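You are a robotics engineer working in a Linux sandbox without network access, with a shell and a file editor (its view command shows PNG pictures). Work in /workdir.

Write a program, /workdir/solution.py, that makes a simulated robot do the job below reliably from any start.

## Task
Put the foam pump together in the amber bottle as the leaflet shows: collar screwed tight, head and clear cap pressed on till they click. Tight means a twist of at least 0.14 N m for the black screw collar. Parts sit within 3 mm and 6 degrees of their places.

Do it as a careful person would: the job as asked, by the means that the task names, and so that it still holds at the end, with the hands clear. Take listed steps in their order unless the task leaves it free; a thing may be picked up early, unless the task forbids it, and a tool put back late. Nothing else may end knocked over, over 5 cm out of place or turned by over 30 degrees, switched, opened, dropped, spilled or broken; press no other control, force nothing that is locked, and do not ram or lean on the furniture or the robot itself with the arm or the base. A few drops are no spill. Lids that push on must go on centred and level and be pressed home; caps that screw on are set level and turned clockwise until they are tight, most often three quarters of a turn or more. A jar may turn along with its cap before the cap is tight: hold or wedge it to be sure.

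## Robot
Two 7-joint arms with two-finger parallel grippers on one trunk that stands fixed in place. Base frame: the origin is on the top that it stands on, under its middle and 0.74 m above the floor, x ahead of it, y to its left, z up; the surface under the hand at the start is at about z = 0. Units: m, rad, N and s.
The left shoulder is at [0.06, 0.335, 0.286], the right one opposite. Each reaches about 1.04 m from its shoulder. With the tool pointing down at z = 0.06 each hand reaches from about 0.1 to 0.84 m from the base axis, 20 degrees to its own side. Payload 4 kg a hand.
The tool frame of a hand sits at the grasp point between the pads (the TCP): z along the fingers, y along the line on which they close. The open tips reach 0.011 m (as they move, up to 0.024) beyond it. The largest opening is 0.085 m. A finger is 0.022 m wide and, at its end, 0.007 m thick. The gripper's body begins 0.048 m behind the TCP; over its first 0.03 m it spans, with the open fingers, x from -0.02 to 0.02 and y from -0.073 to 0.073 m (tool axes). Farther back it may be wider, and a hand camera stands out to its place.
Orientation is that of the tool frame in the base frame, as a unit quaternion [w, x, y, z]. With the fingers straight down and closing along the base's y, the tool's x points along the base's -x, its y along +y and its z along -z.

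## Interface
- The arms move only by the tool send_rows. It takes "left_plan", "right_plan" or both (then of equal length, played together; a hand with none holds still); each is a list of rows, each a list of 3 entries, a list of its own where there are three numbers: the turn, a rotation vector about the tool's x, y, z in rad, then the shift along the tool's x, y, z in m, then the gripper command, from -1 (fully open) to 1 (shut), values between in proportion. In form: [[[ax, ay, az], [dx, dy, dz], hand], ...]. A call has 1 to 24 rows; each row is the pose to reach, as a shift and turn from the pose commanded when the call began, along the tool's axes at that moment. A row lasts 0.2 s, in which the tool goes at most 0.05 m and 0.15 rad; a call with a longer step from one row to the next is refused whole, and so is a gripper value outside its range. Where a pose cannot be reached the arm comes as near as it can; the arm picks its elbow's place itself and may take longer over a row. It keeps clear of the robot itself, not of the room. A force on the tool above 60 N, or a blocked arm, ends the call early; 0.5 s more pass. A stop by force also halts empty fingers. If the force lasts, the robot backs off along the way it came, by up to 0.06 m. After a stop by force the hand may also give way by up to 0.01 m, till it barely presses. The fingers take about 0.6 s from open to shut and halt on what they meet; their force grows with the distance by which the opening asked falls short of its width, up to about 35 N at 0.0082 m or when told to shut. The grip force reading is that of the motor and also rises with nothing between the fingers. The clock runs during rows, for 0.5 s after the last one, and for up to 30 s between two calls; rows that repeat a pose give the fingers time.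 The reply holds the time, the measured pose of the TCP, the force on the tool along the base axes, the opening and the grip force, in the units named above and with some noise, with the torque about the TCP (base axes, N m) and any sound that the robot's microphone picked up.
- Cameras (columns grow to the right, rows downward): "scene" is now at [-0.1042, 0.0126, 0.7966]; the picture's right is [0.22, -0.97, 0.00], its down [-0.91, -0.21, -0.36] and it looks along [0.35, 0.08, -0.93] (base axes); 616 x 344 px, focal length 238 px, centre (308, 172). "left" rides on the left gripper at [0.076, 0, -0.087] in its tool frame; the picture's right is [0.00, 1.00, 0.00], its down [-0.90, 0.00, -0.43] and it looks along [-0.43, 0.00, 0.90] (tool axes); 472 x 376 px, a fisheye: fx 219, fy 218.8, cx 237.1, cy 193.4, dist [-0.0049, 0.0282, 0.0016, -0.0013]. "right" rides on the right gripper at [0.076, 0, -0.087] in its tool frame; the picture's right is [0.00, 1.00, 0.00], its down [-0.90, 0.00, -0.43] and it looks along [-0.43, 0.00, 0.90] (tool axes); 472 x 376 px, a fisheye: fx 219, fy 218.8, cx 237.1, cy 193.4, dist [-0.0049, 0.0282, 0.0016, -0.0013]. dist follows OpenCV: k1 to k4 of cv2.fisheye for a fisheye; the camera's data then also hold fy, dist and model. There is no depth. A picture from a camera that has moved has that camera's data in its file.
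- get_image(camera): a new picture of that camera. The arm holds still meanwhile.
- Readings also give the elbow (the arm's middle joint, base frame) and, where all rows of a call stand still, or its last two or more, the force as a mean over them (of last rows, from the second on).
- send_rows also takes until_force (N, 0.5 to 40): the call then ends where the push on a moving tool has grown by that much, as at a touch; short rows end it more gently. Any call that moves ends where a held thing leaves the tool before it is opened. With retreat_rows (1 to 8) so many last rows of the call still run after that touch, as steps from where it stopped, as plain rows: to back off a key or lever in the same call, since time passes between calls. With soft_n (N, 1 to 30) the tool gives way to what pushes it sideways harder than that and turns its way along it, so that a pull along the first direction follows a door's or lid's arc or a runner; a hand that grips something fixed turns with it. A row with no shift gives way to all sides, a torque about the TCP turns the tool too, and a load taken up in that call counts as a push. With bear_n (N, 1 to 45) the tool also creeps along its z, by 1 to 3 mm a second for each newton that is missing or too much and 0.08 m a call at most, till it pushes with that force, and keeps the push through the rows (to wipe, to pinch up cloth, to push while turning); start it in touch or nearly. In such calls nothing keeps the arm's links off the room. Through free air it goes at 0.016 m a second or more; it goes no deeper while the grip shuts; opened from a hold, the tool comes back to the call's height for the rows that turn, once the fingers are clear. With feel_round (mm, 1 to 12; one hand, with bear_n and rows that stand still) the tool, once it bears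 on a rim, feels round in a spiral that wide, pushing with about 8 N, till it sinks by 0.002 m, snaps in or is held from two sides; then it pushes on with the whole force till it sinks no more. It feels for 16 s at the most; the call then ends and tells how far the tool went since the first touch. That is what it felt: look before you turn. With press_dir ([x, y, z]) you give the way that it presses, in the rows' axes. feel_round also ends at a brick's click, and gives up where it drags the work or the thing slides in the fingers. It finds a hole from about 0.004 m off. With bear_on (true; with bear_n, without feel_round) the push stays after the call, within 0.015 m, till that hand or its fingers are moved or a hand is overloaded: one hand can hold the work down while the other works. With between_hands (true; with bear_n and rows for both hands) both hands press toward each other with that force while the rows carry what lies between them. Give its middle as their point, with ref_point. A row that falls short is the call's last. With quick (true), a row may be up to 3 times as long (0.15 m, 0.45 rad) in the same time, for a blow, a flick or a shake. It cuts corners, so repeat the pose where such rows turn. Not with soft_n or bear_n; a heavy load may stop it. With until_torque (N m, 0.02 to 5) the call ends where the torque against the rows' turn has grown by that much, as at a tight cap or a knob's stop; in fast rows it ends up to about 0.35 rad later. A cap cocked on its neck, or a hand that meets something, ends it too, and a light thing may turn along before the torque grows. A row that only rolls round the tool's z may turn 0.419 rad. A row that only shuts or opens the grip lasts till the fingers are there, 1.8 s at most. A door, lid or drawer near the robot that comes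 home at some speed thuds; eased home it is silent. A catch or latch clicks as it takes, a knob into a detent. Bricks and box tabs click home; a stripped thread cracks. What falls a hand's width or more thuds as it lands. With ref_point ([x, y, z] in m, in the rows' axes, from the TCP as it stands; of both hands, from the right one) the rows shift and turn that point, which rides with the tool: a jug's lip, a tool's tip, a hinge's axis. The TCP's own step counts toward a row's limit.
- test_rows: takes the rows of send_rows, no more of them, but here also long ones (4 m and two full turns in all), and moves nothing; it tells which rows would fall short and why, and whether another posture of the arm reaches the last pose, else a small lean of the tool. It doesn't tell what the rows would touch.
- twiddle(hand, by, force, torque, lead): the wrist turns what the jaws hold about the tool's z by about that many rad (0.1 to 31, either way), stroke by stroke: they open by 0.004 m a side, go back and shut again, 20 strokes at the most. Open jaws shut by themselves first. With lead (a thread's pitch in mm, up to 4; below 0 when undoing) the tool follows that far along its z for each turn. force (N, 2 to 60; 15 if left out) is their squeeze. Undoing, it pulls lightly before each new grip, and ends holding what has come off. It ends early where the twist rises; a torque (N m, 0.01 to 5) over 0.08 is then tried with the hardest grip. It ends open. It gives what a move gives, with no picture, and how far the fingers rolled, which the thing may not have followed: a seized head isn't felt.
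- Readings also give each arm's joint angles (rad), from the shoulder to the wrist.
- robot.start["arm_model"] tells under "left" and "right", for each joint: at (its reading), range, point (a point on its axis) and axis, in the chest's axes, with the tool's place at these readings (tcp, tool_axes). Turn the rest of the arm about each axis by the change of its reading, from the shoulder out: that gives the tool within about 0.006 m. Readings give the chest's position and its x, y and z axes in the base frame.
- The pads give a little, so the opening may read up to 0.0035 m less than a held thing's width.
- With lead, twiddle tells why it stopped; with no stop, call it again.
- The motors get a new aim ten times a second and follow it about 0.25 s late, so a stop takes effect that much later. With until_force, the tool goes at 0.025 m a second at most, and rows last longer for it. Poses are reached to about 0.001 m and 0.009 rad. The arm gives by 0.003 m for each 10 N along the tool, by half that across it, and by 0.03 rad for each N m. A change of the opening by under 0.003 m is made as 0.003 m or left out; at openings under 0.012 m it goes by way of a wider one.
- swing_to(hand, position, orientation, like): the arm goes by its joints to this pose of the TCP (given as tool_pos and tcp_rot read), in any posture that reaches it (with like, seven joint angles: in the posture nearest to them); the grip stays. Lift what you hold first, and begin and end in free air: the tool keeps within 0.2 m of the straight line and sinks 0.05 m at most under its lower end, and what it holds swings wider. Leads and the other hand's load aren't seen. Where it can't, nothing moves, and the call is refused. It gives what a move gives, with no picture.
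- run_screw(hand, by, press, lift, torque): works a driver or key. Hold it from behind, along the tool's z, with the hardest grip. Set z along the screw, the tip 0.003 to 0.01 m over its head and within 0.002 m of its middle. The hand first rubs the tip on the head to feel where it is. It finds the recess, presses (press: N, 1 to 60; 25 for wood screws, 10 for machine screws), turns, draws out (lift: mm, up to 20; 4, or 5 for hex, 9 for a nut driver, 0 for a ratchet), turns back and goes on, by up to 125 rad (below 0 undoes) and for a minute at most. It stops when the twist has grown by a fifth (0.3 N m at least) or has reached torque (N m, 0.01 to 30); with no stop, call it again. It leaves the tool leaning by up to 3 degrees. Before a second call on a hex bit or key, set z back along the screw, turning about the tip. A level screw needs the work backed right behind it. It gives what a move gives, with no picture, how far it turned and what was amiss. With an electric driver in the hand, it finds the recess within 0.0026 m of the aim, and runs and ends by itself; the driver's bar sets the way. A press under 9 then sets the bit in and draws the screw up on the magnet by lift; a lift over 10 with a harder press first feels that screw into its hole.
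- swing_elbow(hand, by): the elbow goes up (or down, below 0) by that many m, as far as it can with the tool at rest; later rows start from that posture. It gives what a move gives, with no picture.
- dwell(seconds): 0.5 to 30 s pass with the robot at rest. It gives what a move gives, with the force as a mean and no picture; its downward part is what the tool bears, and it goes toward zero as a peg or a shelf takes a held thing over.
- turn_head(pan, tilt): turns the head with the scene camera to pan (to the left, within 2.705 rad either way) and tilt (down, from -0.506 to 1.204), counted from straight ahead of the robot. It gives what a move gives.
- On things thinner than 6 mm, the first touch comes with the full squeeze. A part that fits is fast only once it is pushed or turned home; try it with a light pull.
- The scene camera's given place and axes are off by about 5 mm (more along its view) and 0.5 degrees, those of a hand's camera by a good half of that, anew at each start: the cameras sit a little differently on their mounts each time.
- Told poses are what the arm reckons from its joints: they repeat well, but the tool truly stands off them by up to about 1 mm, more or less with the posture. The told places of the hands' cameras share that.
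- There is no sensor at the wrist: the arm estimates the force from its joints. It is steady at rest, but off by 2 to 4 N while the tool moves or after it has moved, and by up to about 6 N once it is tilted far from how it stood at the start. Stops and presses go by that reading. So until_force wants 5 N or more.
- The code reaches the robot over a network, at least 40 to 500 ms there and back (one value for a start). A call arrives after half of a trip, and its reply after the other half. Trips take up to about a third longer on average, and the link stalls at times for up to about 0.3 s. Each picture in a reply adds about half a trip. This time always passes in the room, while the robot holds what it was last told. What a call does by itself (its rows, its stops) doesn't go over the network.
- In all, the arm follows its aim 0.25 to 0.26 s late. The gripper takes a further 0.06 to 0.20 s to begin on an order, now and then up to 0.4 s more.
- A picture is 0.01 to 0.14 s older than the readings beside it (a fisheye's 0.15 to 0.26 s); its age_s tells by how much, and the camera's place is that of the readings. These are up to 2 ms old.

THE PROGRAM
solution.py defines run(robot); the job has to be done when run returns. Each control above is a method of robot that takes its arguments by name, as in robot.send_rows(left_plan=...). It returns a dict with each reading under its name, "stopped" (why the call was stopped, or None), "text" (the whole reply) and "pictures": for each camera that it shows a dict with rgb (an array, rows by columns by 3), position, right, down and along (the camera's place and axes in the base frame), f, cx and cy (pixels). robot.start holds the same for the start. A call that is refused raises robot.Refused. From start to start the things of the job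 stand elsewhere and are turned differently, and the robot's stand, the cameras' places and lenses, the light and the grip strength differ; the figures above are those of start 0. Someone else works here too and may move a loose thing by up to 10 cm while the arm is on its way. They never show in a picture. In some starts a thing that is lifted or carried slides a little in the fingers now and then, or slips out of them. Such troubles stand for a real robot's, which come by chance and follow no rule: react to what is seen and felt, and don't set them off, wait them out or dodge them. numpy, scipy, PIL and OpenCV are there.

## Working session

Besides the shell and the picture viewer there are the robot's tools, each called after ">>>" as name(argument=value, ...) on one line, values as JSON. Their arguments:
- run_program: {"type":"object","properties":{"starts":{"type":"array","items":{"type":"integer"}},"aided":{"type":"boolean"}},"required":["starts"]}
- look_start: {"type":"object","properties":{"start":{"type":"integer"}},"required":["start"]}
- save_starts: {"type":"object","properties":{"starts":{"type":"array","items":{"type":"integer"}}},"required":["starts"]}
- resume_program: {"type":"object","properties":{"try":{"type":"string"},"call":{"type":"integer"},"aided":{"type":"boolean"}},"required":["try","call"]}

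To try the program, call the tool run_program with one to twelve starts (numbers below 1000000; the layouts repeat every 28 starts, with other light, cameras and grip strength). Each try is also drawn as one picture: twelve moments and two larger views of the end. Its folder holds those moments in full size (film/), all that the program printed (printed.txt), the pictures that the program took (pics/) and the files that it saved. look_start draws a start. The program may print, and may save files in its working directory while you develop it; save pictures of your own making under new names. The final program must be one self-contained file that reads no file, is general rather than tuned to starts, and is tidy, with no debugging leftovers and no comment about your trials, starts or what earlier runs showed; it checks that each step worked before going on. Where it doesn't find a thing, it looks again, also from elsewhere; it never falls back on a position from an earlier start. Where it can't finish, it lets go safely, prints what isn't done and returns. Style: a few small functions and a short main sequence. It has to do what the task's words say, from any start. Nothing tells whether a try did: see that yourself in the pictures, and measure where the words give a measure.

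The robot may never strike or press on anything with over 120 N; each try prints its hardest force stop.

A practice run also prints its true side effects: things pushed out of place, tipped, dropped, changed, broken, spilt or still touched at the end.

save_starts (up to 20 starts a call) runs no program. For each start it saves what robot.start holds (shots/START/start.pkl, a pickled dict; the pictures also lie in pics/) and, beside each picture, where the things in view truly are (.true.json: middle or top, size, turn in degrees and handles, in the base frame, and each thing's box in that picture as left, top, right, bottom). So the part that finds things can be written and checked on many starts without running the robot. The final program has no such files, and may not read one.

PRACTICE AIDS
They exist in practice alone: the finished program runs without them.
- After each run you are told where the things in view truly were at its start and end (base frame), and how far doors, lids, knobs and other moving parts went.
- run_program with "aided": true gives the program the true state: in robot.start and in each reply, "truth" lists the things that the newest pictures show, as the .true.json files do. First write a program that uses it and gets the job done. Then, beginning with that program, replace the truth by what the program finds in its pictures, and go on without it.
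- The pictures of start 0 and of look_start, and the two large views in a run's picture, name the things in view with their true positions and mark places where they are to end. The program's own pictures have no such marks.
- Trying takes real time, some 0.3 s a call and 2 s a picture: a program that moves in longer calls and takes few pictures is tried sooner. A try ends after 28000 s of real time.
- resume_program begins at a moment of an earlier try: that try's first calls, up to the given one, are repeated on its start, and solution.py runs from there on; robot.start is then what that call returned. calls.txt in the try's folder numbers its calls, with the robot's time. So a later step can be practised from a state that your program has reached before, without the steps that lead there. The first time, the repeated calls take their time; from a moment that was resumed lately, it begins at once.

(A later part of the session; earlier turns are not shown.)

View /tmp/m.png

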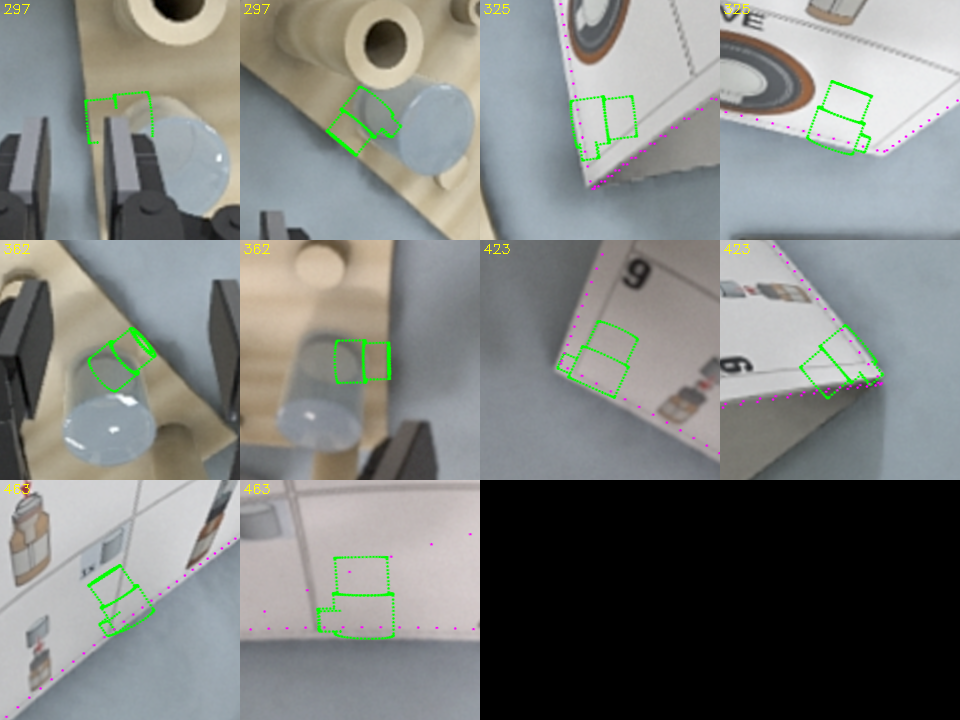

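```bash
cd /workdir && wc -l src/* && cat src/a_geom.py src/b_arm.py src/c_parts.py
```

```text
  136 src/a_geom.py
  238 src/b_arm.py
  103 src/c_parts.py
  299 src/d_vision.py
   81 src/e_plan.py
  251 src/f_bench.py
  252 src/g_watch.py
  253 src/h_task.py
 1613 total
"""Put the foam pump together in the amber bottle.

Every part is found in the pictures by fitting its shape, taken with a grasp that both its present
place and the bottle allow, felt into its seat and checked there before the next one is fetched.
"""
import itertools
from contextlib import suppress
from dataclasses import dataclass, replace

import cv2
import numpy as np
from scipy.spatial.distance import cdist
from scipy.spatial.transform import Rotation

MM = 0.001
X, Y, Z = np.eye(3)
TOOL_DOWN = np.diag([-1.0, 1, -1, 1])
inv, norm = np.linalg.inv, np.linalg.norm
random = np.random.default_rng(0)


class Trouble(Exception):
    """A step did not go as planned."""


def require(condition, complaint):
    if not condition:
        raise Trouble(complaint)


# ---------------------------------------------------------------- poses and solids

def unit(v):
    return v / norm(v, axis=-1, keepdims=True)


def around(count):
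    return np.arange(count) * 2 * np.pi / count


def heading(angle):
    return np.stack([np.cos(angle), np.sin(angle), 0 * angle], -1)


def pose(position=(0, 0, 0), axes=np.eye(3)):
    out = np.zeros(np.broadcast_shapes(np.shape(position)[:-1], np.shape(axes)[:-2]) + (4, 4))
    out[..., :3, :3], out[..., :3, 3], out[..., 3, 3] = axes, position, 1
    return out


def spin(axis, angle):
    cross, angle = np.cross(np.eye(3), axis), np.asarray(angle, float)[..., None, None]
    return np.eye(3) + np.sin(angle) * cross + (1 - np.cos(angle)) * (cross @ cross)


def turn(axis, angle):
    return pose(axes=spin(axis, angle))


def lifted(frame, height):
    return pose(np.multiply.outer(height, Z)) @ frame


def carry(frame, points):
    """Points, or balls (x, y, z, radius), taken out of a frame or of a stack of frames."""
    xyz = points[:, :3] @ np.swapaxes(frame[..., :3, :3], -1, -2) + frame[..., None, :3, 3]
    return np.concatenate([xyz, np.broadcast_to(points[:, 3:], xyz.shape[:-1] + (points.shape[1] - 3,))], -1)


def rod(start, end, radius):
    along = np.subtract(end, start, dtype=float)
    side = unit(np.cross(along, X if abs(along[0]) < 0.9 * norm(along) else Y))
    axes = np.column_stack([np.cross(side, unit(along)), side, unit(along)])
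    return pose(start + along / 2, axes), np.array([radius, np.inf, norm(along) / 2])


def block(frame, size):
    return frame, np.array(size) / 2


def lathed(*sections, at=(0, 0)):
    """Rods on one upright axis from (bottom, top, diameter) in millimetres."""
    return [rod(MM * np.r_[at, low], MM * np.r_[at, high], MM * width / 2) for low, high, width in sections]


def moved(frame, solids):
    return [(frame @ own, half) for own, half in solids]


def distance(points, solids):
    """Signed distance from each point to the nearest of the solids."""
    flat, best = np.ascontiguousarray(points.reshape(-1, 3).T), np.ones(points.shape[:-1]).ravel()
    for frame, half in solids:
        x, y, z = np.abs(frame[:3, :3].T @ flat - (frame[:3, 3] @ frame[:3, :3])[:, None])
        x, y, z = (np.sqrt(x * x + y * y) - half[0], -1.0, z - half[2]) if np.isinf(half[1]) else (x - half[0], y - half[1], z - half[2])
        outside = np.sqrt(np.maximum(x, 0) ** 2 + np.maximum(y, 0) ** 2 + np.maximum(z, 0) ** 2)
        best = np.minimum(best, np.where(outside > 0, outside, np.maximum(np.maximum(x, y), z)))
    return best.reshape(points.shape[:-1])


def first_hit(origin, rays, solids):
    """How far each ray runs before it meets one of the solids."""
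    best = np.full(len(rays), 9.0)
    for frame, half in solids:
        start, way = (origin - frame[:3, 3]) @ frame[:3, :3], rays @ frame[:3, :3] + 1e-9
        middle, spread = -start / way, np.abs(half / way)
        if np.isinf(half[1]):
            across = (way[:, :2] ** 2).sum(1, keepdims=True)
            middle[:, :2] = -way[:, :2] @ start[:2, None] / across
            square = middle[:, :1] ** 2 - (start[:2] @ start[:2] - half[0] ** 2) / across
            spread[:, :2] = np.sign(square) * np.sqrt(np.abs(square))
        near, far = (middle - spread).max(1), (middle + spread).min(1)
        best = np.where((near < far) & (near > 0), np.minimum(best, near), best)
    return best


def gap(balls, solids):
    return (distance(balls[..., :3], solids) - balls[..., 3]).min(-1)


def apart(balls, others):
    a, b = balls[..., :3], others[..., :3]
    square = (a * a).sum(-1)[..., None] + (b * b).sum(-1)[..., None, :] - 2 * a @ np.swapaxes(b, -1, -2)
    return (np.sqrt(np.abs(square)) - balls[..., 3:] - others[..., None, :, 3]).min((-1, -2))


def nearby(solids, point, reach):
    return [solid for solid in solids if distance(point, [solid]) < reach]


def balls_of(solids):
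    """A chain of balls along each rod, wide enough to cover it."""
    chains = [carry(frame, np.array([[0, 0, z, half[0]] for z in np.linspace(-half[2], half[2], 2 + int(half[2] / 0.01))]))
              for frame, half in solids]
    return np.vstack(chains + [np.zeros((0, 4))])


# ---------------------------------------------------------------- the robot

OPEN = 0.085
TOUCH = 6.0
CAMERA_PLACE = np.array([0.076, 0, -0.087])
JOINT_WEIGHTS = np.array([1, 1.3, 1, 1, 0.7, 0.8, 0.3])
TABLE = [block(pose([0, 0, -0.5]), [4, 4, 1])]
MAST = [rod([0, 0, 0], [0, 0, 0.09], 0.052), block(pose([-0.018, 0, 0.095]), [0.182, 0.056, 0.022]),
        rod([-0.02, 0, 0.1], [-0.16, 0, 0.75], 0.028), rod([-0.12, 0, 0.66], [-0.12, 0, 0.95], 0.13)]
ARM_BASES = [rod([0.06, y, 0], [0.06, y, 0.24], 0.06) for y in (-0.335, 0.335)]      # with the room the robot leaves round them


def tip_reach(width):
    """How far the finger tips stand beyond the tool point at this opening."""
    return np.sqrt(0.057 ** 2 - (width / 2 - 0.005) ** 2) - 0.0325


def hand_balls(width):
    tip, face, share = tip_reach(width), width / 2, width / OPEN
    root, knuckle = np.array([face + 0.021, tip - 0.052]), np.array([0.051 + 0.012 * share, -0.068 - 0.02 * share])
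    side = [(x, face + 0.007, tip - z, 0.007) for x in (-0.005, 0.005) for z in (0.012, 0.022, 0.032)]
    side += [(x, face + 0.0035, tip - 0.0035, 0.004) for x in (-0.008, 0.008)]
    side += [(x, face + 0.012, tip - 0.045, 0.012) for x in (-0.006, 0.006)]
    side += [(x, *(root + s * (knuckle - root)), 0.013) for x in (-0.007, 0.007) for s in (0, 0.5, 1)]
    side += [(x, face / 2 + 0.013, -0.042 - 0.012 * share, 0.011) for x in (-0.008, 0.008)]
    side += [(0, 0.02, -0.069, 0.021), (0, 0.012, -0.098, 0.032), (0.058, 0.026, -0.158, 0.027)]
    body = [(0, 0, -z, 0.041) for z in (0.12, 0.16, 0.2)] + [(0.082, 0, -0.103, 0.022), (-0.042, 0, -0.107, 0.025)]
    return np.vstack([side, np.multiply(side, [1, -1, 1, 1]), body])


def fingers(width):
    """The finger ends as blocks."""
    return [block(pose([0, side * (width + thick) / 2, tip_reach(width) - back - 0.0185]), [0.022, thick, 0.037])
            for side in (-1, 1) for thick, back in ((0.007, 0), (0.014, 0.006))]


def hand_points(width):
    """The hand's balls together with the sharp borders of its pads."""
    tip, face = tip_reach(width), width / 2
    pad = [(x, face + y, tip, 0) for x in np.linspace(-0.011, 0.011, 5) for y in (0, 0.007)]
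    pad += [(x, face, tip - z, 0) for x in (-0.011, 0.011) for z in np.linspace(0.004, 0.028, 7)]
    return np.vstack([hand_balls(width), pad, np.multiply(pad, [1, -1, 1, 1])])


class Chain:
    """Kinematics of one arm, for many postures at once."""

    def __init__(self, start, side):
        model = start["arm_model"][side]
        frame, self.points, self.axes = pose(start["chest position"]), [], []
        for point, axis, angle in zip(np.array(model["point"]), unit(np.array(model["axis"])), model["at"]):
            self.points.append(carry(frame, point[None])[0])
            self.axes.append(frame[:3, :3] @ axis)
            frame = frame @ pose(point) @ turn(axis, -angle) @ pose(-point)
        self.tool = frame @ pose(model["tcp"], Rotation.from_matrix(np.transpose(model["tool_axes"])).as_matrix())
        self.low, self.high = np.transpose(model["range"])

    def forward(self, q):
        """Tool poses, joint places and joint axes."""
        axes, origin, joints, pivots = np.eye(3)[None], np.zeros((len(q), 3)), [], []
        for point, axis, angle in zip(self.points, self.axes, q.T):
            joints.append(axes @ point + origin)
            axes = axes @ spin(axis, angle)
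            pivots.append(axes @ axis)
            origin = joints[-1] - axes @ point
        return pose(origin, axes) @ self.tool, np.stack(joints, 1), np.stack(pivots, 1)

    def follow(self, q, target):
        """Bring each posture to the tool pose; also tell which of them get there."""
        for _ in range(5):
            tool, joints, pivots = self.forward(q)
            twist = Rotation.from_matrix(target[:3, :3] @ np.swapaxes(tool[:, :3, :3], 1, 2)).as_rotvec()
            miss = np.hstack([target[:3, 3] - tool[:, :3, 3], 0.3 * twist])
            if np.abs(miss).max() < 1e-4:
                break
            rates = np.concatenate([np.cross(pivots, tool[:, None, :3, 3] - joints), 0.3 * pivots], 2)
            step = rates @ np.linalg.solve(np.swapaxes(rates, 1, 2) @ rates + 1e-5 * np.eye(6), miss[..., None])
            q = q + np.clip(step[..., 0], -0.4, 0.4)
        return q, norm(miss, axis=1) < 5e-4

    def slack(self, q):
        return np.minimum(q - self.low, self.high - q).min(-1)

    def within(self, q):
        return np.clip(q, self.low + 0.2, self.high - 0.2)

    def postures(self, target):
        """Postures that put the tool at the pose, with the elbow swung out in steps."""
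        shoulder = self.points[1]
        upper, fore, hand = np.diff([shoulder[2], self.points[3][2], self.points[5][2], self.tool[2, 3]])
        wrist = target[:3, 3] - hand * target[:3, 2] - shoulder
        cosine = (wrist @ wrist - upper ** 2 - fore ** 2) / (2 * upper * fore)
        if not -0.86 < cosine < 0.99:
            return np.zeros((0, 7))
        bend, line = np.arccos(cosine), unit(wrist)
        lean = np.arctan2(fore * np.sin(bend), upper + fore * cosine)
        hinge = spin(line, np.linspace(-1.35, 1.35, 13)) @ unit(np.cross(Z, line))
        along = np.cos(lean) * line + np.sin(lean) * np.cross(line, hinge)
        first = np.stack([np.cross(hinge, along), hinge, along], 2)
        last = np.swapaxes(first @ spin(Y, bend), 1, 2) @ target[:3, :3] @ self.tool[:3, :3].T
        ends = [(e, e * [1, -1, 1] + [np.pi, 0, np.pi]) for e in map(euler_angles, (first, last))]
        q = np.vstack([np.column_stack([a, np.full(len(a), bend), b]) for a, b in itertools.product(*ends)])
        q, there = self.follow(q * np.sign(np.sum(self.axes, 1)), target)
        q = (q + np.pi) % (2 * np.pi) - np.pi
        return q[there & (self.slack(q) > 0.12)]


def euler_angles(axes):
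    """Turns about z, y and z that give these axes."""
    return np.column_stack([np.arctan2(axes[:, 1, 2], axes[:, 0, 2]), np.arccos(np.clip(axes[:, 2, 2], -1, 1)),
                            np.arctan2(axes[:, 2, 1], -axes[:, 2, 0])])


def link_balls(tool, joints):
    """Balls along the upper arm (the first ten, from the shoulder on), the forearm and the wrist."""
    links = [(joints[:, 1], joints[:, 3], np.linspace(0, 1, 10)), (joints[:, 3], joints[:, 5], np.linspace(0.14, 1, 7)),
             (joints[:, 5], tool[:, :3, 3], (0.12, 0.24))]
    centres = np.stack([a + s * (b - a) for a, b, steps in links for s in steps], 1)
    radii = MM * np.array([60, 52, 49, 48, 48, 48, 48, 50, 54, 60, 51, 47, 44, 43, 44, 48, 51, 47, 43])
    return np.dstack([centres, np.broadcast_to(radii, centres.shape[:2])])


def route(chain, start, goal, clearance, margin, rounds=60):
    """Postures to pass between two postures, from two random trees that grow until they meet."""
    ends = np.array([start, goal])
    room = clearance(ends) - 0.002

    def free_share(a, b, count):
        q = np.linspace(a, b, count + 1)[1:].reshape(-1, 7)
        need = np.minimum(margin, (room + 0.03 * norm(q[:, None, :6] - ends[:, :6], axis=2)).min(1))
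        return np.cumprod((clearance(q) >= need).reshape(count, -1), 0).mean(0)

    def joined(a, b):
        return all(free_share(a, b, 1 + int(np.abs(b - a).max() / step))[0] == 1 for step in (0.3, 0.04))

    trees, tried = [[[start]], [[goal]]], np.zeros((1, 1))
    for _ in range(rounds):
        tips = [np.array([path[-1] for path in tree]) for tree in trees]
        tried = np.pad(tried, [(0, len(own) - size) for own, size in zip(tips, tried.shape)])
        spans = cdist(*(own * JOINT_WEIGHTS for own in tips)) + tried
        for i, j in zip(*np.unravel_index(np.argsort(spans, None)[:6], spans.shape)):
            tried[i] += 0.1
            tried[:, j] += 0.1
            if joined(tips[0][i], tips[1][j]):
                path, short = trees[0][i] + trees[1][j][::-1], [0]
                while short[-1] < len(path) - 1:
                    short.append(next(k for k in range(len(path) - 1, 0, -1) if k == short[-1] + 1 or joined(path[short[-1]], path[k])))
                return [path[k] for k in short[1:]]
        for tree, own, others in zip(trees, tips, tips[::-1]):
            aims = np.vstack([random.choice(own, 12), random.choice(others, 12)]) + 0.8 * random.standard_normal((24, 7))
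            nearest = cdist(aims * JOINT_WEIGHTS, own * JOINT_WEIGHTS).argmin(1)
            steps = 0.7 * unit(chain.within(aims) - own[nearest])
            shares = free_share(own[nearest], chain.within(own[nearest] + steps), 10)
            tree += [tree[i] + [own[i] + share * (chain.within(own[i] + step) - own[i])]
                     for i, step, share in zip(nearest, steps, shares) if share > 0.25]
    return None


class Arm:
    """One arm: its readings, the pose it was last told and its basic moves."""

    def __init__(self, robot, side, clues):
        self.robot, self.side, self.chain, self.clues = robot, side, Chain(robot.start, side), clues
        self.part, self.grasp, self.opening, self.clicked = None, None, OPEN, False
        self.shunned = []      # postures to which no way was found
        self.read(robot.start)

    def read(self, reply, aim=None):
        self.q = np.array(reply[self.side + "_joint angles"])
        axes = Rotation.from_quat(np.roll(reply[self.side + "_tcp_rot"], -1)).as_matrix()
        self.tool = pose(reply[self.side + "_tool_pos"], axes)
        self.width, self.force = reply[self.side + "_grip_width"], np.array(reply[self.side + "_contact_force"])
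        self.aim = self.tool if aim is None else aim
        self.reply, self.clicked = reply, self.clicked or "snap" in str(reply.get("heard"))
        if self.part and not self.holding():
            self.clues[self.part], self.part = self.tool[:3, 3], None
            raise Trouble("it slipped out of the fingers")

    def holding(self):
        return self.reply[self.side + "_grasp_force"] > 1.5 and self.width > self.opening

    def balls(self, loaded=True):
        tool, joints, _ = self.chain.forward(self.q[None])
        return np.vstack([link_balls(tool, joints)[0], carry(self.tool, self.hand(loaded))])

    def hand(self, loaded=True):
        load = moved(inv(self.grasp.tool), self.part.solids) if self.part and loaded else []
        return np.vstack([hand_balls(self.width), balls_of(load)])

    def clearance(self, q, solids, other, hand):
        """Least distance in each posture to the things and to the robot itself; a sagging elbow counts as lack of room."""
        tool, joints, _ = self.chain.forward(q)
        links, hands = link_balls(tool, joints), carry(tool, hand)
        outer = np.concatenate([links[:, 10:], hands], 1)
        line = unit(joints[:, 5] - joints[:, 1])
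        upright = (unit(np.cross(line, joints[:, 3] - joints[:, 1])) * unit(np.cross(line, Z))).sum(1)
        return np.min([gap(links[:, 2:], MAST) - 0.012, gap(outer, ARM_BASES), apart(outer[:, 5:], links[:, :4]) - 0.032,
                       apart(np.concatenate([links, hands], 1), other) - 0.017, gap(links[:, 2:], solids), gap(hands, solids + MAST),
                       0.3 * (upright - 0.15), 0.7 - tool[:, 2, 3]], 0)

    def swing(self, q, halvings=3):
        """Go by the joints, in halves where the tool would stray far from the straight line; tell whether that worked."""
        tools = self.chain.forward(np.linspace(self.q, q, 15))[0]
        line = tools[:, :3, 3]
        if norm(line - np.linspace(line[0], line[-1], 15), axis=1).max() < 0.1 and line[:, 2].min() > line[[0, -1], 2].min() - 0.03:
            quaternion = np.roll(Rotation.from_matrix(tools[-1, :3, :3]).as_quat(), 1)
            with suppress(self.robot.Refused):
                reply = self.robot.swing_to(hand=self.side, position=line[-1].tolist(), orientation=quaternion.tolist(), like=q.tolist())
                self.read(reply, None if reply["stopped"] else tools[-1])
                require(not reply["stopped"], f"the {self.side} arm was stopped: {reply['stopped']}")
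                return np.abs(self.q - q).max() < 0.15
        return halvings > 0 and self.swing((self.q + q) / 2, halvings - 1) and self.swing(q, halvings - 1)

    def move(self, target, step=0.02, touch=None):
        """Go straight to a pose; with touch, only until the push has grown by so much. Tell whether it got there."""
        start, change = self.aim, inv(self.aim) @ target
        twist, way = Rotation.from_matrix(change[:3, :3]).as_rotvec(), change[:3, 3]
        count = int(np.clip(max(norm(way) / step, norm(twist) / 0.1) + 1, 1, 24))
        grip = float(np.clip(1 - 2 * self.opening / OPEN, -1, 1))
        rows = [[(twist * s).tolist(), (way * s).tolist(), grip] for s in np.arange(1, count + 1) / count]
        reply = self.robot.send_rows(**{self.side + "_plan": rows}, **({"until_force": touch} if touch else {}))
        self.read(reply, target)
        if reply["stopped"]:
            share = np.clip((inv(start) @ self.tool)[:3, 3] @ way / (way @ way + 1e-12), 0, 1)
            self.aim = start @ pose(share * way, Rotation.from_rotvec(share * twist).as_matrix())
        if norm(self.aim[:3, 3] - self.tool[:3, 3]) > 0.0035 + norm(self.force) / 1500:
            self.aim = self.tool
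        return self.aim is target

    def ease(self, target):
        """Go slowly to a pose unless something is in the way; a single stop may be only the force reading's drift."""
        return self.move(target, 0.004, TOUCH) or self.move(target, 0.004, TOUCH)

    def grip(self, opening):
        self.opening = float(np.clip(opening, 0, OPEN))
        self.move(self.aim)


# ---------------------------------------------------------------- the things of the job

@dataclass(eq=False)
class Band:
    """A stretch of an axis in a part that may be gripped, the width there and by how much less the fingers are closed."""
    low: float
    high: float
    width: float
    squeeze: float
    frame: np.ndarray         # has that axis as its z
    azimuths: list            # round it, if not all will do


@dataclass(eq=False)
class Thing:
    """Shape and handling data; a thing's frame is at its foot, with z up as it sits in the bottle."""
    name: str
    colour: str
    solids: list
    holes: list = ()          # mouths of its bores, which show as edges
    bands: list = ()
    seat: float = 0.0         # height of its foot when it rests in its place
    proud: float = 0.0        # how far above its seat it stands before it is screwed or pressed home
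    drop: float = 0.0         # how far above its seat it may be let go
    rest: float = 90.0        # tilt of its axis in degrees when it lies on its side

    def __post_init__(self):
        sizes = [np.where(np.isinf(half), half[0], half) for _, half in self.solids]
        self.height, self.size = top_of(self.solids), np.max(sizes)
        self.middle = np.average([frame[:3, 3] for frame, _ in self.solids], 0, np.prod(sizes, 1))
        self.skin = np.vstack([carry(frame, skin_of(half)) for frame, half in self.solids])


def skin_of(half):
    """Points all over a rod's side, or a block's corners."""
    if np.isfinite(half[1]):
        return np.array(list(itertools.product((-1, 1), repeat=3))) * half
    return np.vstack([heading(around(16)) * half[0] + z * Z for z in np.linspace(-half[2], half[2], 2 + int(half[2] / 0.005))])


def top_of(solids):
    return max(frame[2, 3] + half[2] for frame, half in solids if frame[2, 2] > 0.5)


def band(low, high, width, squeeze=3, frame=np.eye(4), azimuths=()):
    return Band(MM * low, MM * high, MM * width, MM * squeeze, frame, np.radians(azimuths))


def mouths(*rows, at=(0, 0)):
    return lathed(*[(height - 0.01, height + 0.01, width) for height, width in rows], at=at)


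SPOUT = block(pose([0.0095, 0, 0.0243]), [0.018, 0.01, 0.008])
OVER_SPOUT = band(19, 29, 30.5, 9, pose(0.0033 * X), [side + turned for side in (90, -90) for turned in range(-30, 31, 10)])
END_TO_END = band(-8, 8, 30, 4, pose(0.015 * Z) @ turn(X, np.pi / 2), [0, 180])
WALL = band(7, 10, 10, 1.7, azimuths=range(0, 360, 30))      # the finger inside the ring wedges in a harder or a skewed grip
BOTTLE = Thing("amber bottle", "amber", lathed((0, 85, 55.5), (96.5, 113, 40)))
SEAL = Thing("neck seal", "red", lathed((0, 6, 34), (6, 9, 40)), mouths((9, 28.5)), [WALL], 0.107, drop=0.002)
BARREL = Thing("pump barrel", "white", lathed((0, 54, 5.5), (54, 80.5, 16), (80.5, 118, 28), (106, 109.3, 39)), mouths((118, 23)),
               [band(106, 109.5, 39, 5), band(109.5, 118, 28.5), band(88, 106, 28)], 0.010, drop=0.012, rest=81)
SPRING = Thing("pump spring", "glitter", lathed((0, 52, 10)), [], [band(20, 52, 10)], 0.066, drop=0.022)
PISTON = Thing("teal piston", "teal", lathed((0, 13, 22), (13, 52, 12.8)), mouths((52, 10.5)), [band(14, 52, 13.5), band(2, 13, 22)], 0.108, rest=96)
COLLAR = Thing("black screw collar", "black", lathed((0, 27.5, 47.3), (27.5, 32, 43), (32, 37, 22)), mouths((37, 14.3)),
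               [band(4, 27, 46.7, 7)], 0.101, proud=0.0065)
GAUZE = Thing("yellow gauze insert", "yellow", lathed((0, 20, 9)), mouths((0, 6.2), (20, 6.2)), [band(0, 20, 9)], 0.150, drop=0.003)
HEAD = Thing("white pump head", "white", lathed((0, 14, 20.7), (14, 30, 24)) + [SPOUT], mouths((0, 15)),
             [band(14, 30, 24), band(0, 14, 20.5), OVER_SPOUT, END_TO_END], 0.146, proud=0.005)
CAP = Thing("clear dust cap", "clear", lathed((0, 53, 47)), [], [band(20, 53, 46.3)], 0.1295, proud=0.001)
SHOULDER = lathed((85, 96.5, 50))
PARTS = [SEAL, BARREL, SPRING, PISTON, COLLAR, GAUZE, HEAD, CAP]

STATIONS = {SEAL: (-105, -40, 21), SPRING: (-35, -40, 9), GAUZE: (35, -40, 21), HEAD: (105, -40, 9),
            PISTON: (-105, 40, 9), COLLAR: (-35, 40, 9), CAP: (35, 40, 9), BARREL: (105, 40, 13)}
PEGS = {SEAL: [(9, 21, 32), (21, 26.5, 25)], SPRING: [(9, 27, 22)], GAUZE: [(9, 27, 19.5)], HEAD: [(9, 18, 11.5)],
        PISTON: [(9, 17, 8)], COLLAR: [(9, 17, 25)], CAP: [(9, 16, 35.5)], BARREL: [(9, 93, 32)]}
BOARD = Thing("pump drying board", "wood", [block(pose([0, 0, 0.0045]), [0.28, 0.15, 0.009])]
              + [solid for part, peg in PEGS.items() for solid in lathed(*peg, at=STATIONS[part][:2])])
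LEAFLET = Thing("leaflet", "paper", [block(pose([0, -0.095, 0]) @ turn(X, -0.51) @ pose([0, 0.001, 0.152]), [0.421, 0.002, 0.304])])
EASEL = LEAFLET.solids + [block(pose([0, 0.03, 0.06]), [0.42, 0.13, 0.12]), block(pose([0, 0.04, 0.1]), [0.42, 0.075, 0.2])]
TOP = Thing("table", "table", [block(pose([0, 0, -0.02]), [0.8, 1.22, 0.04])])
PADS = Thing("open finger pads", "mixed", [block(pose([0, side * y, -0.008]), [0.0217, thick, 0.037])
                                           for side in (-1, 1) for y, thick in ((0.04325, 0.0015), (0.0465, 0.005))])

# Ranges of red over green, blue over green and brightness, as logarithms and counted from the table's.
COLOURS = {"table": [(-0.02, 0.02), (-0.03, 0.03), (-0.6, 0.4)], "wood": [(0.13, 0.21), (-0.35, -0.17), (-0.6, 0.35)],
           "paper": [(0.06, 0.13), (-0.1, -0.03), (0.05, 0.7)], "white": [(0.055, 0.1), (-0.08, -0.02), (-0.3, 0.7)],
           "amber": [(0.27, 0.6), (-0.6, -0.05), (-1.2, -0.2)], "red": [(0.5, 1.2), (-0.5, -0.1), (-0.8, 0.4)],
           "teal": [(-1.0, -0.15), (-0.2, 0.1), (-1.3, 0.2)], "black": [(-0.05, 0.2), (-0.2, 0.1), (-3, -0.7)],
           "yellow": [(0.12, 0.45), (-1.5, -0.42), (-1.0, 0.6)], "clear": [(-0.07, -0.025), (0.045, 0.12), (-0.6, 0.5)]}


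def lowest(part, axes):
    """Height of a part's lowest point over its frame's origin when it is turned like that."""
    ups = [(axes @ frame[:3, 2:], half) for frame, half in part.solids]
    return np.min([up[..., 2, 1] - np.abs(up[..., 2, 0]) * half[2] - np.sqrt(np.abs(1 - up[..., 2, 0] ** 2)) * half[0] for up, half in ups], 0)


def lying(part):
    """A part's pose when it rests on its side at the origin with its top toward x."""
    frame = turn(Y, np.radians(part.rest))
    return pose(-frame[:3, 2] * part.height / 2 * [1, 1, 0] - lowest(part, (frame @ turn(Z, np.pi / 2))[:3, :3]) * Z) @ frame
```

```bash
cd /workdir && cat src/d_vision.py
```

```text
# ---------------------------------------------------------------- seeing

BLURS = (3.0, 1.2, 0.0)


def blurred(image, sigma):
    return cv2.GaussianBlur(np.float32(image), (0, 0), sigma) if sigma else np.float32(image)


def sample(image, pixels):
    return cv2.remap(image, pixels, None, cv2.INTER_LINEAR)


def edge_maps(rgb):
    """Edges as (cos, sin) of twice their direction, strong and faint ones alike, at each of the blurs."""
    smooth = blurred(rgb, 0.7)
    dx, dy = cv2.Scharr(smooth, -1, 1, 0), cv2.Scharr(smooth, -1, 0, 1)
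    power = (dx * dx + dy * dy).sum(2)
    scale = cv2.dilate(power, np.ones((5, 5))) + 5 * np.median(power[power > 0])
    edges = np.dstack([(dx * dx - dy * dy).sum(2), 2 * (dx * dy).sum(2)]) / scale[..., None]
    return {blur: blurred(edges, blur) * np.float32(np.hypot(1, blur)) for blur in BLURS}


class View:
    """One picture with its camera, its colours as against the table's, its edges and how far the robot lets it see."""

    def __init__(self, picture, balls, arm=None):
        axes = Rotation.from_matrix(np.column_stack([picture[key] for key in ("right", "down", "along")])).as_matrix()
        self.arm, self.lens = arm, picture.get("dist")
        self.frame = pose(picture["position"], axes) @ (arm.camera_error if arm else np.eye(4))
        self.focal, self.centre = np.array([picture["f"], picture.get("fy", picture["f"])]), np.array([picture["cx"], picture["cy"]]) - 0.5
        tone = np.log(np.float32(picture["rgb"]) + 12)
        self.edges, self.glitter = edge_maps(picture["rgb"]), np.clip(cv2.cornerMinEigenVal(tone.mean(2), 5) / 0.015, 0, 1)
        flat = (np.dstack(np.meshgrid(np.arange(0, tone.shape[1], 2), np.arange(0, tone.shape[0], 2))) + 0.01 - self.centre) / self.focal
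        angles = np.linspace(0, 1.5, 300)
        angle = np.interp(norm(flat, axis=-1, keepdims=True), self.bent(angles), angles)
        self.rays = np.dstack([unit(flat) * np.sin(angle), np.cos(angle)])
        self.free = np.where(angle[..., 0] < 1.02, np.float32(9), 0)
        for ball in carry(inv(self.frame), balls):
            along, square = self.rays @ ball[:3], ball[:3] @ ball[:3] - ball[3] ** 2
            hit = along > np.sqrt(square) if square > 0 else along > 9
            self.free[hit] = np.minimum(self.free[hit], along[hit] - ball[3] / 2)
        red, green, blue = cv2.split(blurred(tone, 0.7))
        hues = np.dstack([red - green, blue - green, (red + green + blue) / 3])
        ground = np.stack(np.meshgrid(np.arange(0, 0.5, 0.01), np.arange(-0.5, 0.5, 0.01), [0]), -1).reshape(-1, 3)
        ground = ground[self.sees(ground, self.free)]
        tints = sample(blurred(hues, 2), self.pixels(ground)[None])[0] if len(ground) else hues[0]
        self.hues = hues - np.median(tints[np.argsort(tints[:, 0] - tints[:, 1] - 0.05 * tints[:, 2])[:1 + len(tints) // 3]], 0)

    @property
    def eye(self):
        return self.frame[:3, 3]

    def within(self, frame):
        """This view with its camera counted from another frame."""
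        self.frame = inv(frame) @ self.frame
        return self

    def bent(self, angle):
        return np.tan(np.minimum(angle, 1.5)) if self.lens is None else angle * np.polyval([*self.lens[::-1], 1], angle * angle)

    def pixels(self, points, frame=np.eye(4)):
        """Where the points of a frame, or of a stack of frames, fall in the picture."""
        local = carry(inv(self.frame) @ frame, points)
        across = np.hypot(local[..., 0], local[..., 1]) + 1e-9
        return np.float32(local[..., :2] * (self.bent(np.arctan2(across, local[..., 2])) / across)[..., None] * self.focal + self.centre)

    def depth(self, solids):
        """How far each ray runs free, at half the picture's size."""
        depth = self.free.copy()
        for frame, half in moved(inv(self.frame), solids):
            middle, size = frame[:3, 3], norm(np.where(np.isinf(half), 0, half))
            near = self.rays @ middle > np.sqrt(middle @ middle - size ** 2) if norm(middle) > size else depth > 0
            depth[near] = np.minimum(depth[near], first_hit(np.zeros(3), self.rays[near], [(frame, half)]))
        return depth

    def sees(self, points, depth):
        column, row = np.int32(np.clip(self.pixels(points) / 2 + 1.5, 0, np.add(depth.shape[::-1], 1))).T
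        return np.pad(depth, 1)[row, column] > norm(points - self.eye, axis=1) - 0.008

    def share(self, colour):
        """How much each pixel looks like a colour, from 0 to 1."""
        if colour not in COLOURS:
            return self.glitter if colour == "glitter" else np.full_like(self.glitter, 0.4)
        low, high = np.float32(COLOURS[colour]).T
        return np.exp(-np.square((self.hues - np.clip(self.hues, low, high)) / np.float32([0.02, 0.04, 0.15])).sum(2))


def edges_of(frame, half, eye, step):
    """Points along the rims and flanks of a rod or the edges of a block: place, tangent times length, inward direction."""
    spaced = [np.linspace(-1, 1, 2 * int(min(size, 1) / step) + 5)[1::2, None] for size in 2 * half]
    if np.isinf(half[1]):
        radial, local = heading(around(int(6.3 * half[0] / step) + 8)), (eye - frame[:3, 3]) @ frame[:3, :3]
        lines = [(half[0] * radial + end * half[2] * Z, 2 * np.pi * half[0] * np.cross(Z, radial)) for end in (-1, 1)]
        swing = np.arccos(min(1, half[0] / norm(local[:2])))
        lines += [(half[0] * heading(np.arctan2(local[1], local[0]) + side * swing) + spaced[2] * half[2] * Z, 2 * half[2] * Z) for side in (-1, 1)]
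    else:
        lines = [(np.roll([0, *corner], k) * half + spaced[k] * np.roll(X, k) * half, 2 * np.roll(X, k) * half)
                 for k in range(3) for corner in itertools.product((-1, 1), repeat=2)]
    points, tangents = np.vstack([line for line, _ in lines]), np.vstack([0 * line + way / len(line) for line, way in lines])
    return carry(frame, points), tangents @ frame[:3, :3].T, -points @ frame[:3, :3].T


class Match:
    """Rates poses of one thing by how well its outline meets the edges and colours of one view."""

    def __init__(self, thing, view, others, close=[]):
        """The other solids hide it roughly; close ones, which it may stand in, hide it exactly."""
        self.thing, self.view, self.others, self.close = thing, view, others, close
        self.depth = cv2.erode(view.depth(others), np.ones((3, 3)))
        share = view.share(thing.colour)
        if thing is CAP:      # it tints the table blue and makes wood look like the table
            covered = cv2.resize(np.float32(view.depth(others) < view.depth(TABLE)), share.shape[::-1])
            share = np.maximum(share, covered * view.share("table"))
        self.shares = {blur: blurred(share, blur) for blur in BLURS}

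    def against(self, ground):
        """The depths of only those rays that end on the ground."""
        bare = cv2.erode(np.uint8(self.view.depth(ground) < np.minimum(self.view.depth(self.others) + 0.001, 1.5)), np.ones((5, 5)))
        return self.depth * bare

    def outline(self, place, blur):
        """What is seen of the outline: points just inside and outside it, lengths in pixels, and where the thing's colour ends."""
        thing, eye = self.thing, carry(inv(place), self.view.eye[None])[0]
        pixel = norm(eye) / self.view.focal[0]
        step = max((2 + 1.5 * blur) * pixel, max(half[np.isfinite(half)].max() for _, half in thing.solids) / 25)
        pieces = [edges_of(frame, half, eye, step) for frame, half in [*thing.solids, *thing.holes]]
        points, tangents, inward = map(np.vstack, zip(*pieces))
        solid = np.arange(len(points)) < sum(len(piece[0]) for piece in pieces[:len(thing.solids)])
        span = norm(points - eye, axis=1)
        rays = (points - eye) / span[:, None]
        seen = first_hit(eye, rays, thing.solids + moved(inv(place), self.close)) > span - 0.0015
        seen &= self.view.sees(carry(place, points), self.depth)
        normals = np.cross(tangents, rays) + 1e-12
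        lengths = norm(normals, axis=1) / span * self.view.focal[0] * np.where(solid, 1, 0.5)
        normals = unit(normals) * (np.sign((normals * inward).sum(1)) * span * (1.5 + blur / 2) / self.view.focal[0])[:, None]
        sides = np.array([points + normals, points - normals])[:, seen]
        inner, outer = (self.coloured(eye, unit(side - eye)) for side in sides)
        return np.vstack(np.where((outer > inner)[:, None], sides[::-1], sides)), lengths[seen], inner != outer

    def coloured(self, eye, rays):
        """Which rays meet the thing where it has its colour: the gauze has pale ends."""
        span = first_hit(eye, rays, self.thing.solids)
        return (span < 8) & (norm((eye + span[:, None] * rays)[:, :2], axis=1) >= 0.98 * GAUZE.solids[0][1][0] * (self.thing is GAUZE))

    def rate(self, outline, places, blur):
        points, lengths, border = outline
        if not len(points):
            return np.zeros(len(places))
        inner, outer = np.split(self.view.pixels(points, places), 2, 1)
        dx, dy = np.moveaxis(inner - outer, -1, 0)
        cos, sin = np.moveaxis(sample(self.view.edges[blur], (inner + outer) / 2), -1, 0)
        edge = np.clip((cos * (dx * dx - dy * dy) + 2 * sin * dx * dy) / (dx * dx + dy * dy + 1e-9), -0.3, 1)
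        colour = sample(self.shares[blur], inner) - 0.5 * sample(self.shares[blur], outer) - 0.25
        edgy, tinted = {SPRING: (0, 1), GAUZE: (0.5, 1)}.get(self.thing, (1, 1 if blur else 0.2))
        return (edgy * (edge - 0.15) + tinted * colour * border) @ lengths


def climb(rate, spread, rounds=6, count=90):
    """The best-rated vector near zero, by drawing tries and narrowing in on the better ones; also what spread is left."""
    mean, shape = 0 * spread, np.diag(spread)
    for _ in range(rounds):
        draws = random.standard_normal((count // 2, len(shape))) @ shape
        draws = np.vstack([draws, -draws])
        best = draws[np.argsort(-rate(mean + draws))[:count // 9]]
        mean, shape = mean + best.mean(0), np.linalg.qr(np.vstack([0.45 * shape, 0.85 * best / np.sqrt(len(best))]), "r")
    return mean


def nudge(change, pivot=np.zeros(3)):
    """Rigid moves from shifts and turns about a point."""
    return pose(pivot + change[..., :3], Rotation.from_rotvec(change[..., 3:]).as_matrix()) @ pose(-pivot)


@dataclass
class Find:
    place: np.ndarray
    score: float              # grows with the length of outline that the pictures bear out
    length: float             # of the outline that should be seen, in pixels
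    misses: list = ()         # how far beside this place each view shows it

    @property
    def quality(self):
        return self.score / (self.length + 20)


def fit(matches, place, spread, ground=[], blurs=BLURS, rounds=6):
    """Refine a pose that may be off by the given shifts and turns; with ground, the thing tends to come to rest on it."""
    thing = matches[0].thing
    for stage, blur in enumerate(blurs):
        outlines, middle = [match.outline(place, blur) for match in matches], carry(place, thing.middle[None])[0]
        length, support = sum(outline[1].sum() for outline in outlines), nearby(ground, middle, 2 * thing.size + 0.04) * (thing in PARTS)

        def likeness(places):
            return sum(match.rate(outline, places, blur) for match, outline in zip(matches, outlines))

        def sunk(places):
            return np.maximum(0, -distance(carry(places, thing.skin), support).min(1)) if support else np.zeros(1)

        def rate(changes):
            places = nudge(changes, middle) @ place
            return likeness(places) - bool(support) * length * 30 / (1 + blur) * (changes[:, 2] + 3 * sunk(places))
        place = nudge(climb(rate, np.multiply(spread, 0.4 ** stage), rounds), middle) @ place
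    return Find(place, (likeness(place[None]) - 100 * length * np.maximum(0, sunk(place[None]) - 0.004))[0], length)


def triangulate(matches, place, doubt):
    """Shift a pose toward the lines of sight on which the views show the thing, as far as the doubt along each axis allows."""
    weight, pull, sights = np.diag(1 / np.square(doubt)), np.zeros(3), []
    for match in matches:
        find, ray = fit([match], place, [0.0015] * 3 + [0] * 3, blurs=BLURS[1:]), unit(middle_of(match.thing, place) - match.view.eye)
        across, shift = (np.eye(3) - np.outer(ray, ray)) * (find.quality > 0.1), (find.place - place)[:3, 3]
        trust = across * min(1, find.score / 40) / 0.0007 ** 2
        weight, pull, sights = weight + trust, pull + trust @ shift, sights + [(find.score, find.length, across, shift)]
    move, (scores, lengths, _, _) = np.linalg.solve(weight, pull), zip(*sights)
    return Find(pose(move) @ place, sum(scores), sum(lengths), [across @ (shift - move) for *_, across, shift in sights])


def line_up(views, find):
    """Take out each camera's own small error, so that all views show a find just where it is."""
    for view, miss in zip(views, find.misses):
        view.within(pose(miss))


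def seeds(matches, centre, radius, ground):
    """Spots over which the views agree on the thing's colour against the bare ground."""
    thing = matches[0].thing
    steps = np.arange(-radius, radius, max(thing.size / 15, 0.003))
    spots = np.stack(np.meshgrid(centre[0] + steps, centre[1] + steps, [0]), -1).reshape(-1, 3)
    votes, depths = np.zeros(len(spots)), [match.against(ground) if thing in PARTS else match.depth for match in matches]
    for height in (0.05, 0.06) if thing is CAP else (0.01, 0.02, 0.03) if thing in PARTS else [np.clip(thing.middle[2], 0, 0.05)]:
        points = spots + height * Z
        seen = [match.view.sees(points, depth) for match, depth in zip(matches, depths)]
        shares = [sample(match.shares[BLURS[1]], match.view.pixels(points).reshape(len(steps), -1, 2)).ravel() for match in matches]
        votes = np.maximum(votes, np.multiply(seen, shares).sum(0) / (np.sum(seen, 0) + 1))
    allowed = (distance(spots, ground) < 0.002) & (norm((spots - centre)[:, :2], axis=1) < radius)
    votes = allowed * blurred((votes * allowed).reshape(len(steps), -1), 0.5 * thing.size / (steps[1] - steps[0])).ravel()
    least = 0.25 * votes.max()
    while votes.max() > least:
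        spot = spots[votes.argmax()]
        votes[norm(spots - spot, axis=1) < (max(1.7 * thing.size, 0.02) if thing in PARTS else thing.size)] = 0
        yield spot


def stances(thing):
    """The ways a thing may stand or lie with its middle over the origin."""
    if thing not in PARTS:
        ways = turn(Z, around(1 if thing.name == BOTTLE.name else 24))
    else:
        rolls = [turn(Z, roll) for roll in ((-1.2, 1.2) if thing is HEAD else (0,))]
        ways = [flip @ turn(Z, yaw) for flip in (np.eye(4), turn(X, np.pi))[:1 + (thing is not CAP)] for yaw in around(8 if thing is HEAD else 1)]
        ways += [turn(Z, yaw) @ turn(Y, 0.28) for yaw in around(8) if thing in (SEAL, COLLAR, CAP)]
        ways += [turn(Z, yaw) @ lying(thing) @ roll for yaw in around(16) for roll in rolls]
    return [pose(-carry(way, thing.middle[None])[0] * [1, 1, 0]) @ way for way in ways]


def settled(thing, place, ground):
    """The pose raised or lowered till the thing touches the table or the board."""
    skin = carry(place, thing.skin)
    floor = np.where(distance(skin * [1, 1, 0] + 0.005 * Z, ground) < 0, 0.009, 0)
    return lifted(place, np.max(floor - skin[:, 2])) if thing in PARTS else place


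def rested(thing, place, ground):
    """A found pose put right: standing or lying flat where it nearly does, and on the ground where it nearly touches it."""
    for up, least in [(Z, 0.99), (-Z, 0.99)] + [([-0.4, side, 0], 0.93) for side in (-0.917, 0.917) if thing is HEAD]:
        if place[2, :3] @ up > least:
            place = nudge(np.r_[0, 0, 0, np.cross(place[:3, :3] @ up, Z)], middle_of(thing, place)) @ place
    return settled(thing, place, ground) if abs(settled(thing, place, ground) - place).max() < 0.004 else place


def middle_of(thing, place):
    return carry(place, thing.middle[None])[0]


def freedom(thing, shift, angle):
    """How a thing at rest may be off: parts in any way, the others only along the table."""
    return [shift, shift, 0.4 * shift, angle, angle, angle] if thing in PARTS else [shift, shift, 0, 0, 0, angle * (thing.name != BOTTLE.name)]


def best_finds(finds, count):
    return sorted(finds, key=lambda find: -find.score)[:count]


def search(matches, centre, radius, ground, count=5, blurs=BLURS):
    """The best find of a thing on the ground within a circle."""
    thing, rough = matches[0].thing, []
    reach, coarse = max(0.3 * thing.size, 0.005), BLURS[thing in PARTS]
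    for spot in itertools.islice(seeds(matches, centre, radius, ground), count):
        near = sorted(matches, key=lambda match: norm(match.view.eye - spot) - match.view.sees(spot[None] + 0.02 * Z, match.depth)[0])[:3]
        rough += [fit(near, settled(thing, pose(spot) @ stance, ground), [reach, reach, 0, 0, 0, 0.12], blurs=(coarse, blurs[-1]), rounds=3)
                  for stance in stances(thing)]
    finds = best_finds([fit(matches, settled(thing, find.place, ground), freedom(thing, 0.6 * reach, 0.1), ground, (coarse, *blurs[1:]))
                        for find in best_finds(rough, 8)], 2) or [Find(np.eye(4), 0, 0)]
    if thing is HEAD:
        finds = best_finds([fit(matches, finds[0].place @ turn(Z, roll), freedom(thing, MM, 0.05), ground, BLURS[1:], 2) for roll in around(24)], 2)
    return best_finds([fit(matches, find.place, freedom(thing, 0.3 * reach, 0.05), ground, blurs[1:]) for find in finds], 1)[0]
```

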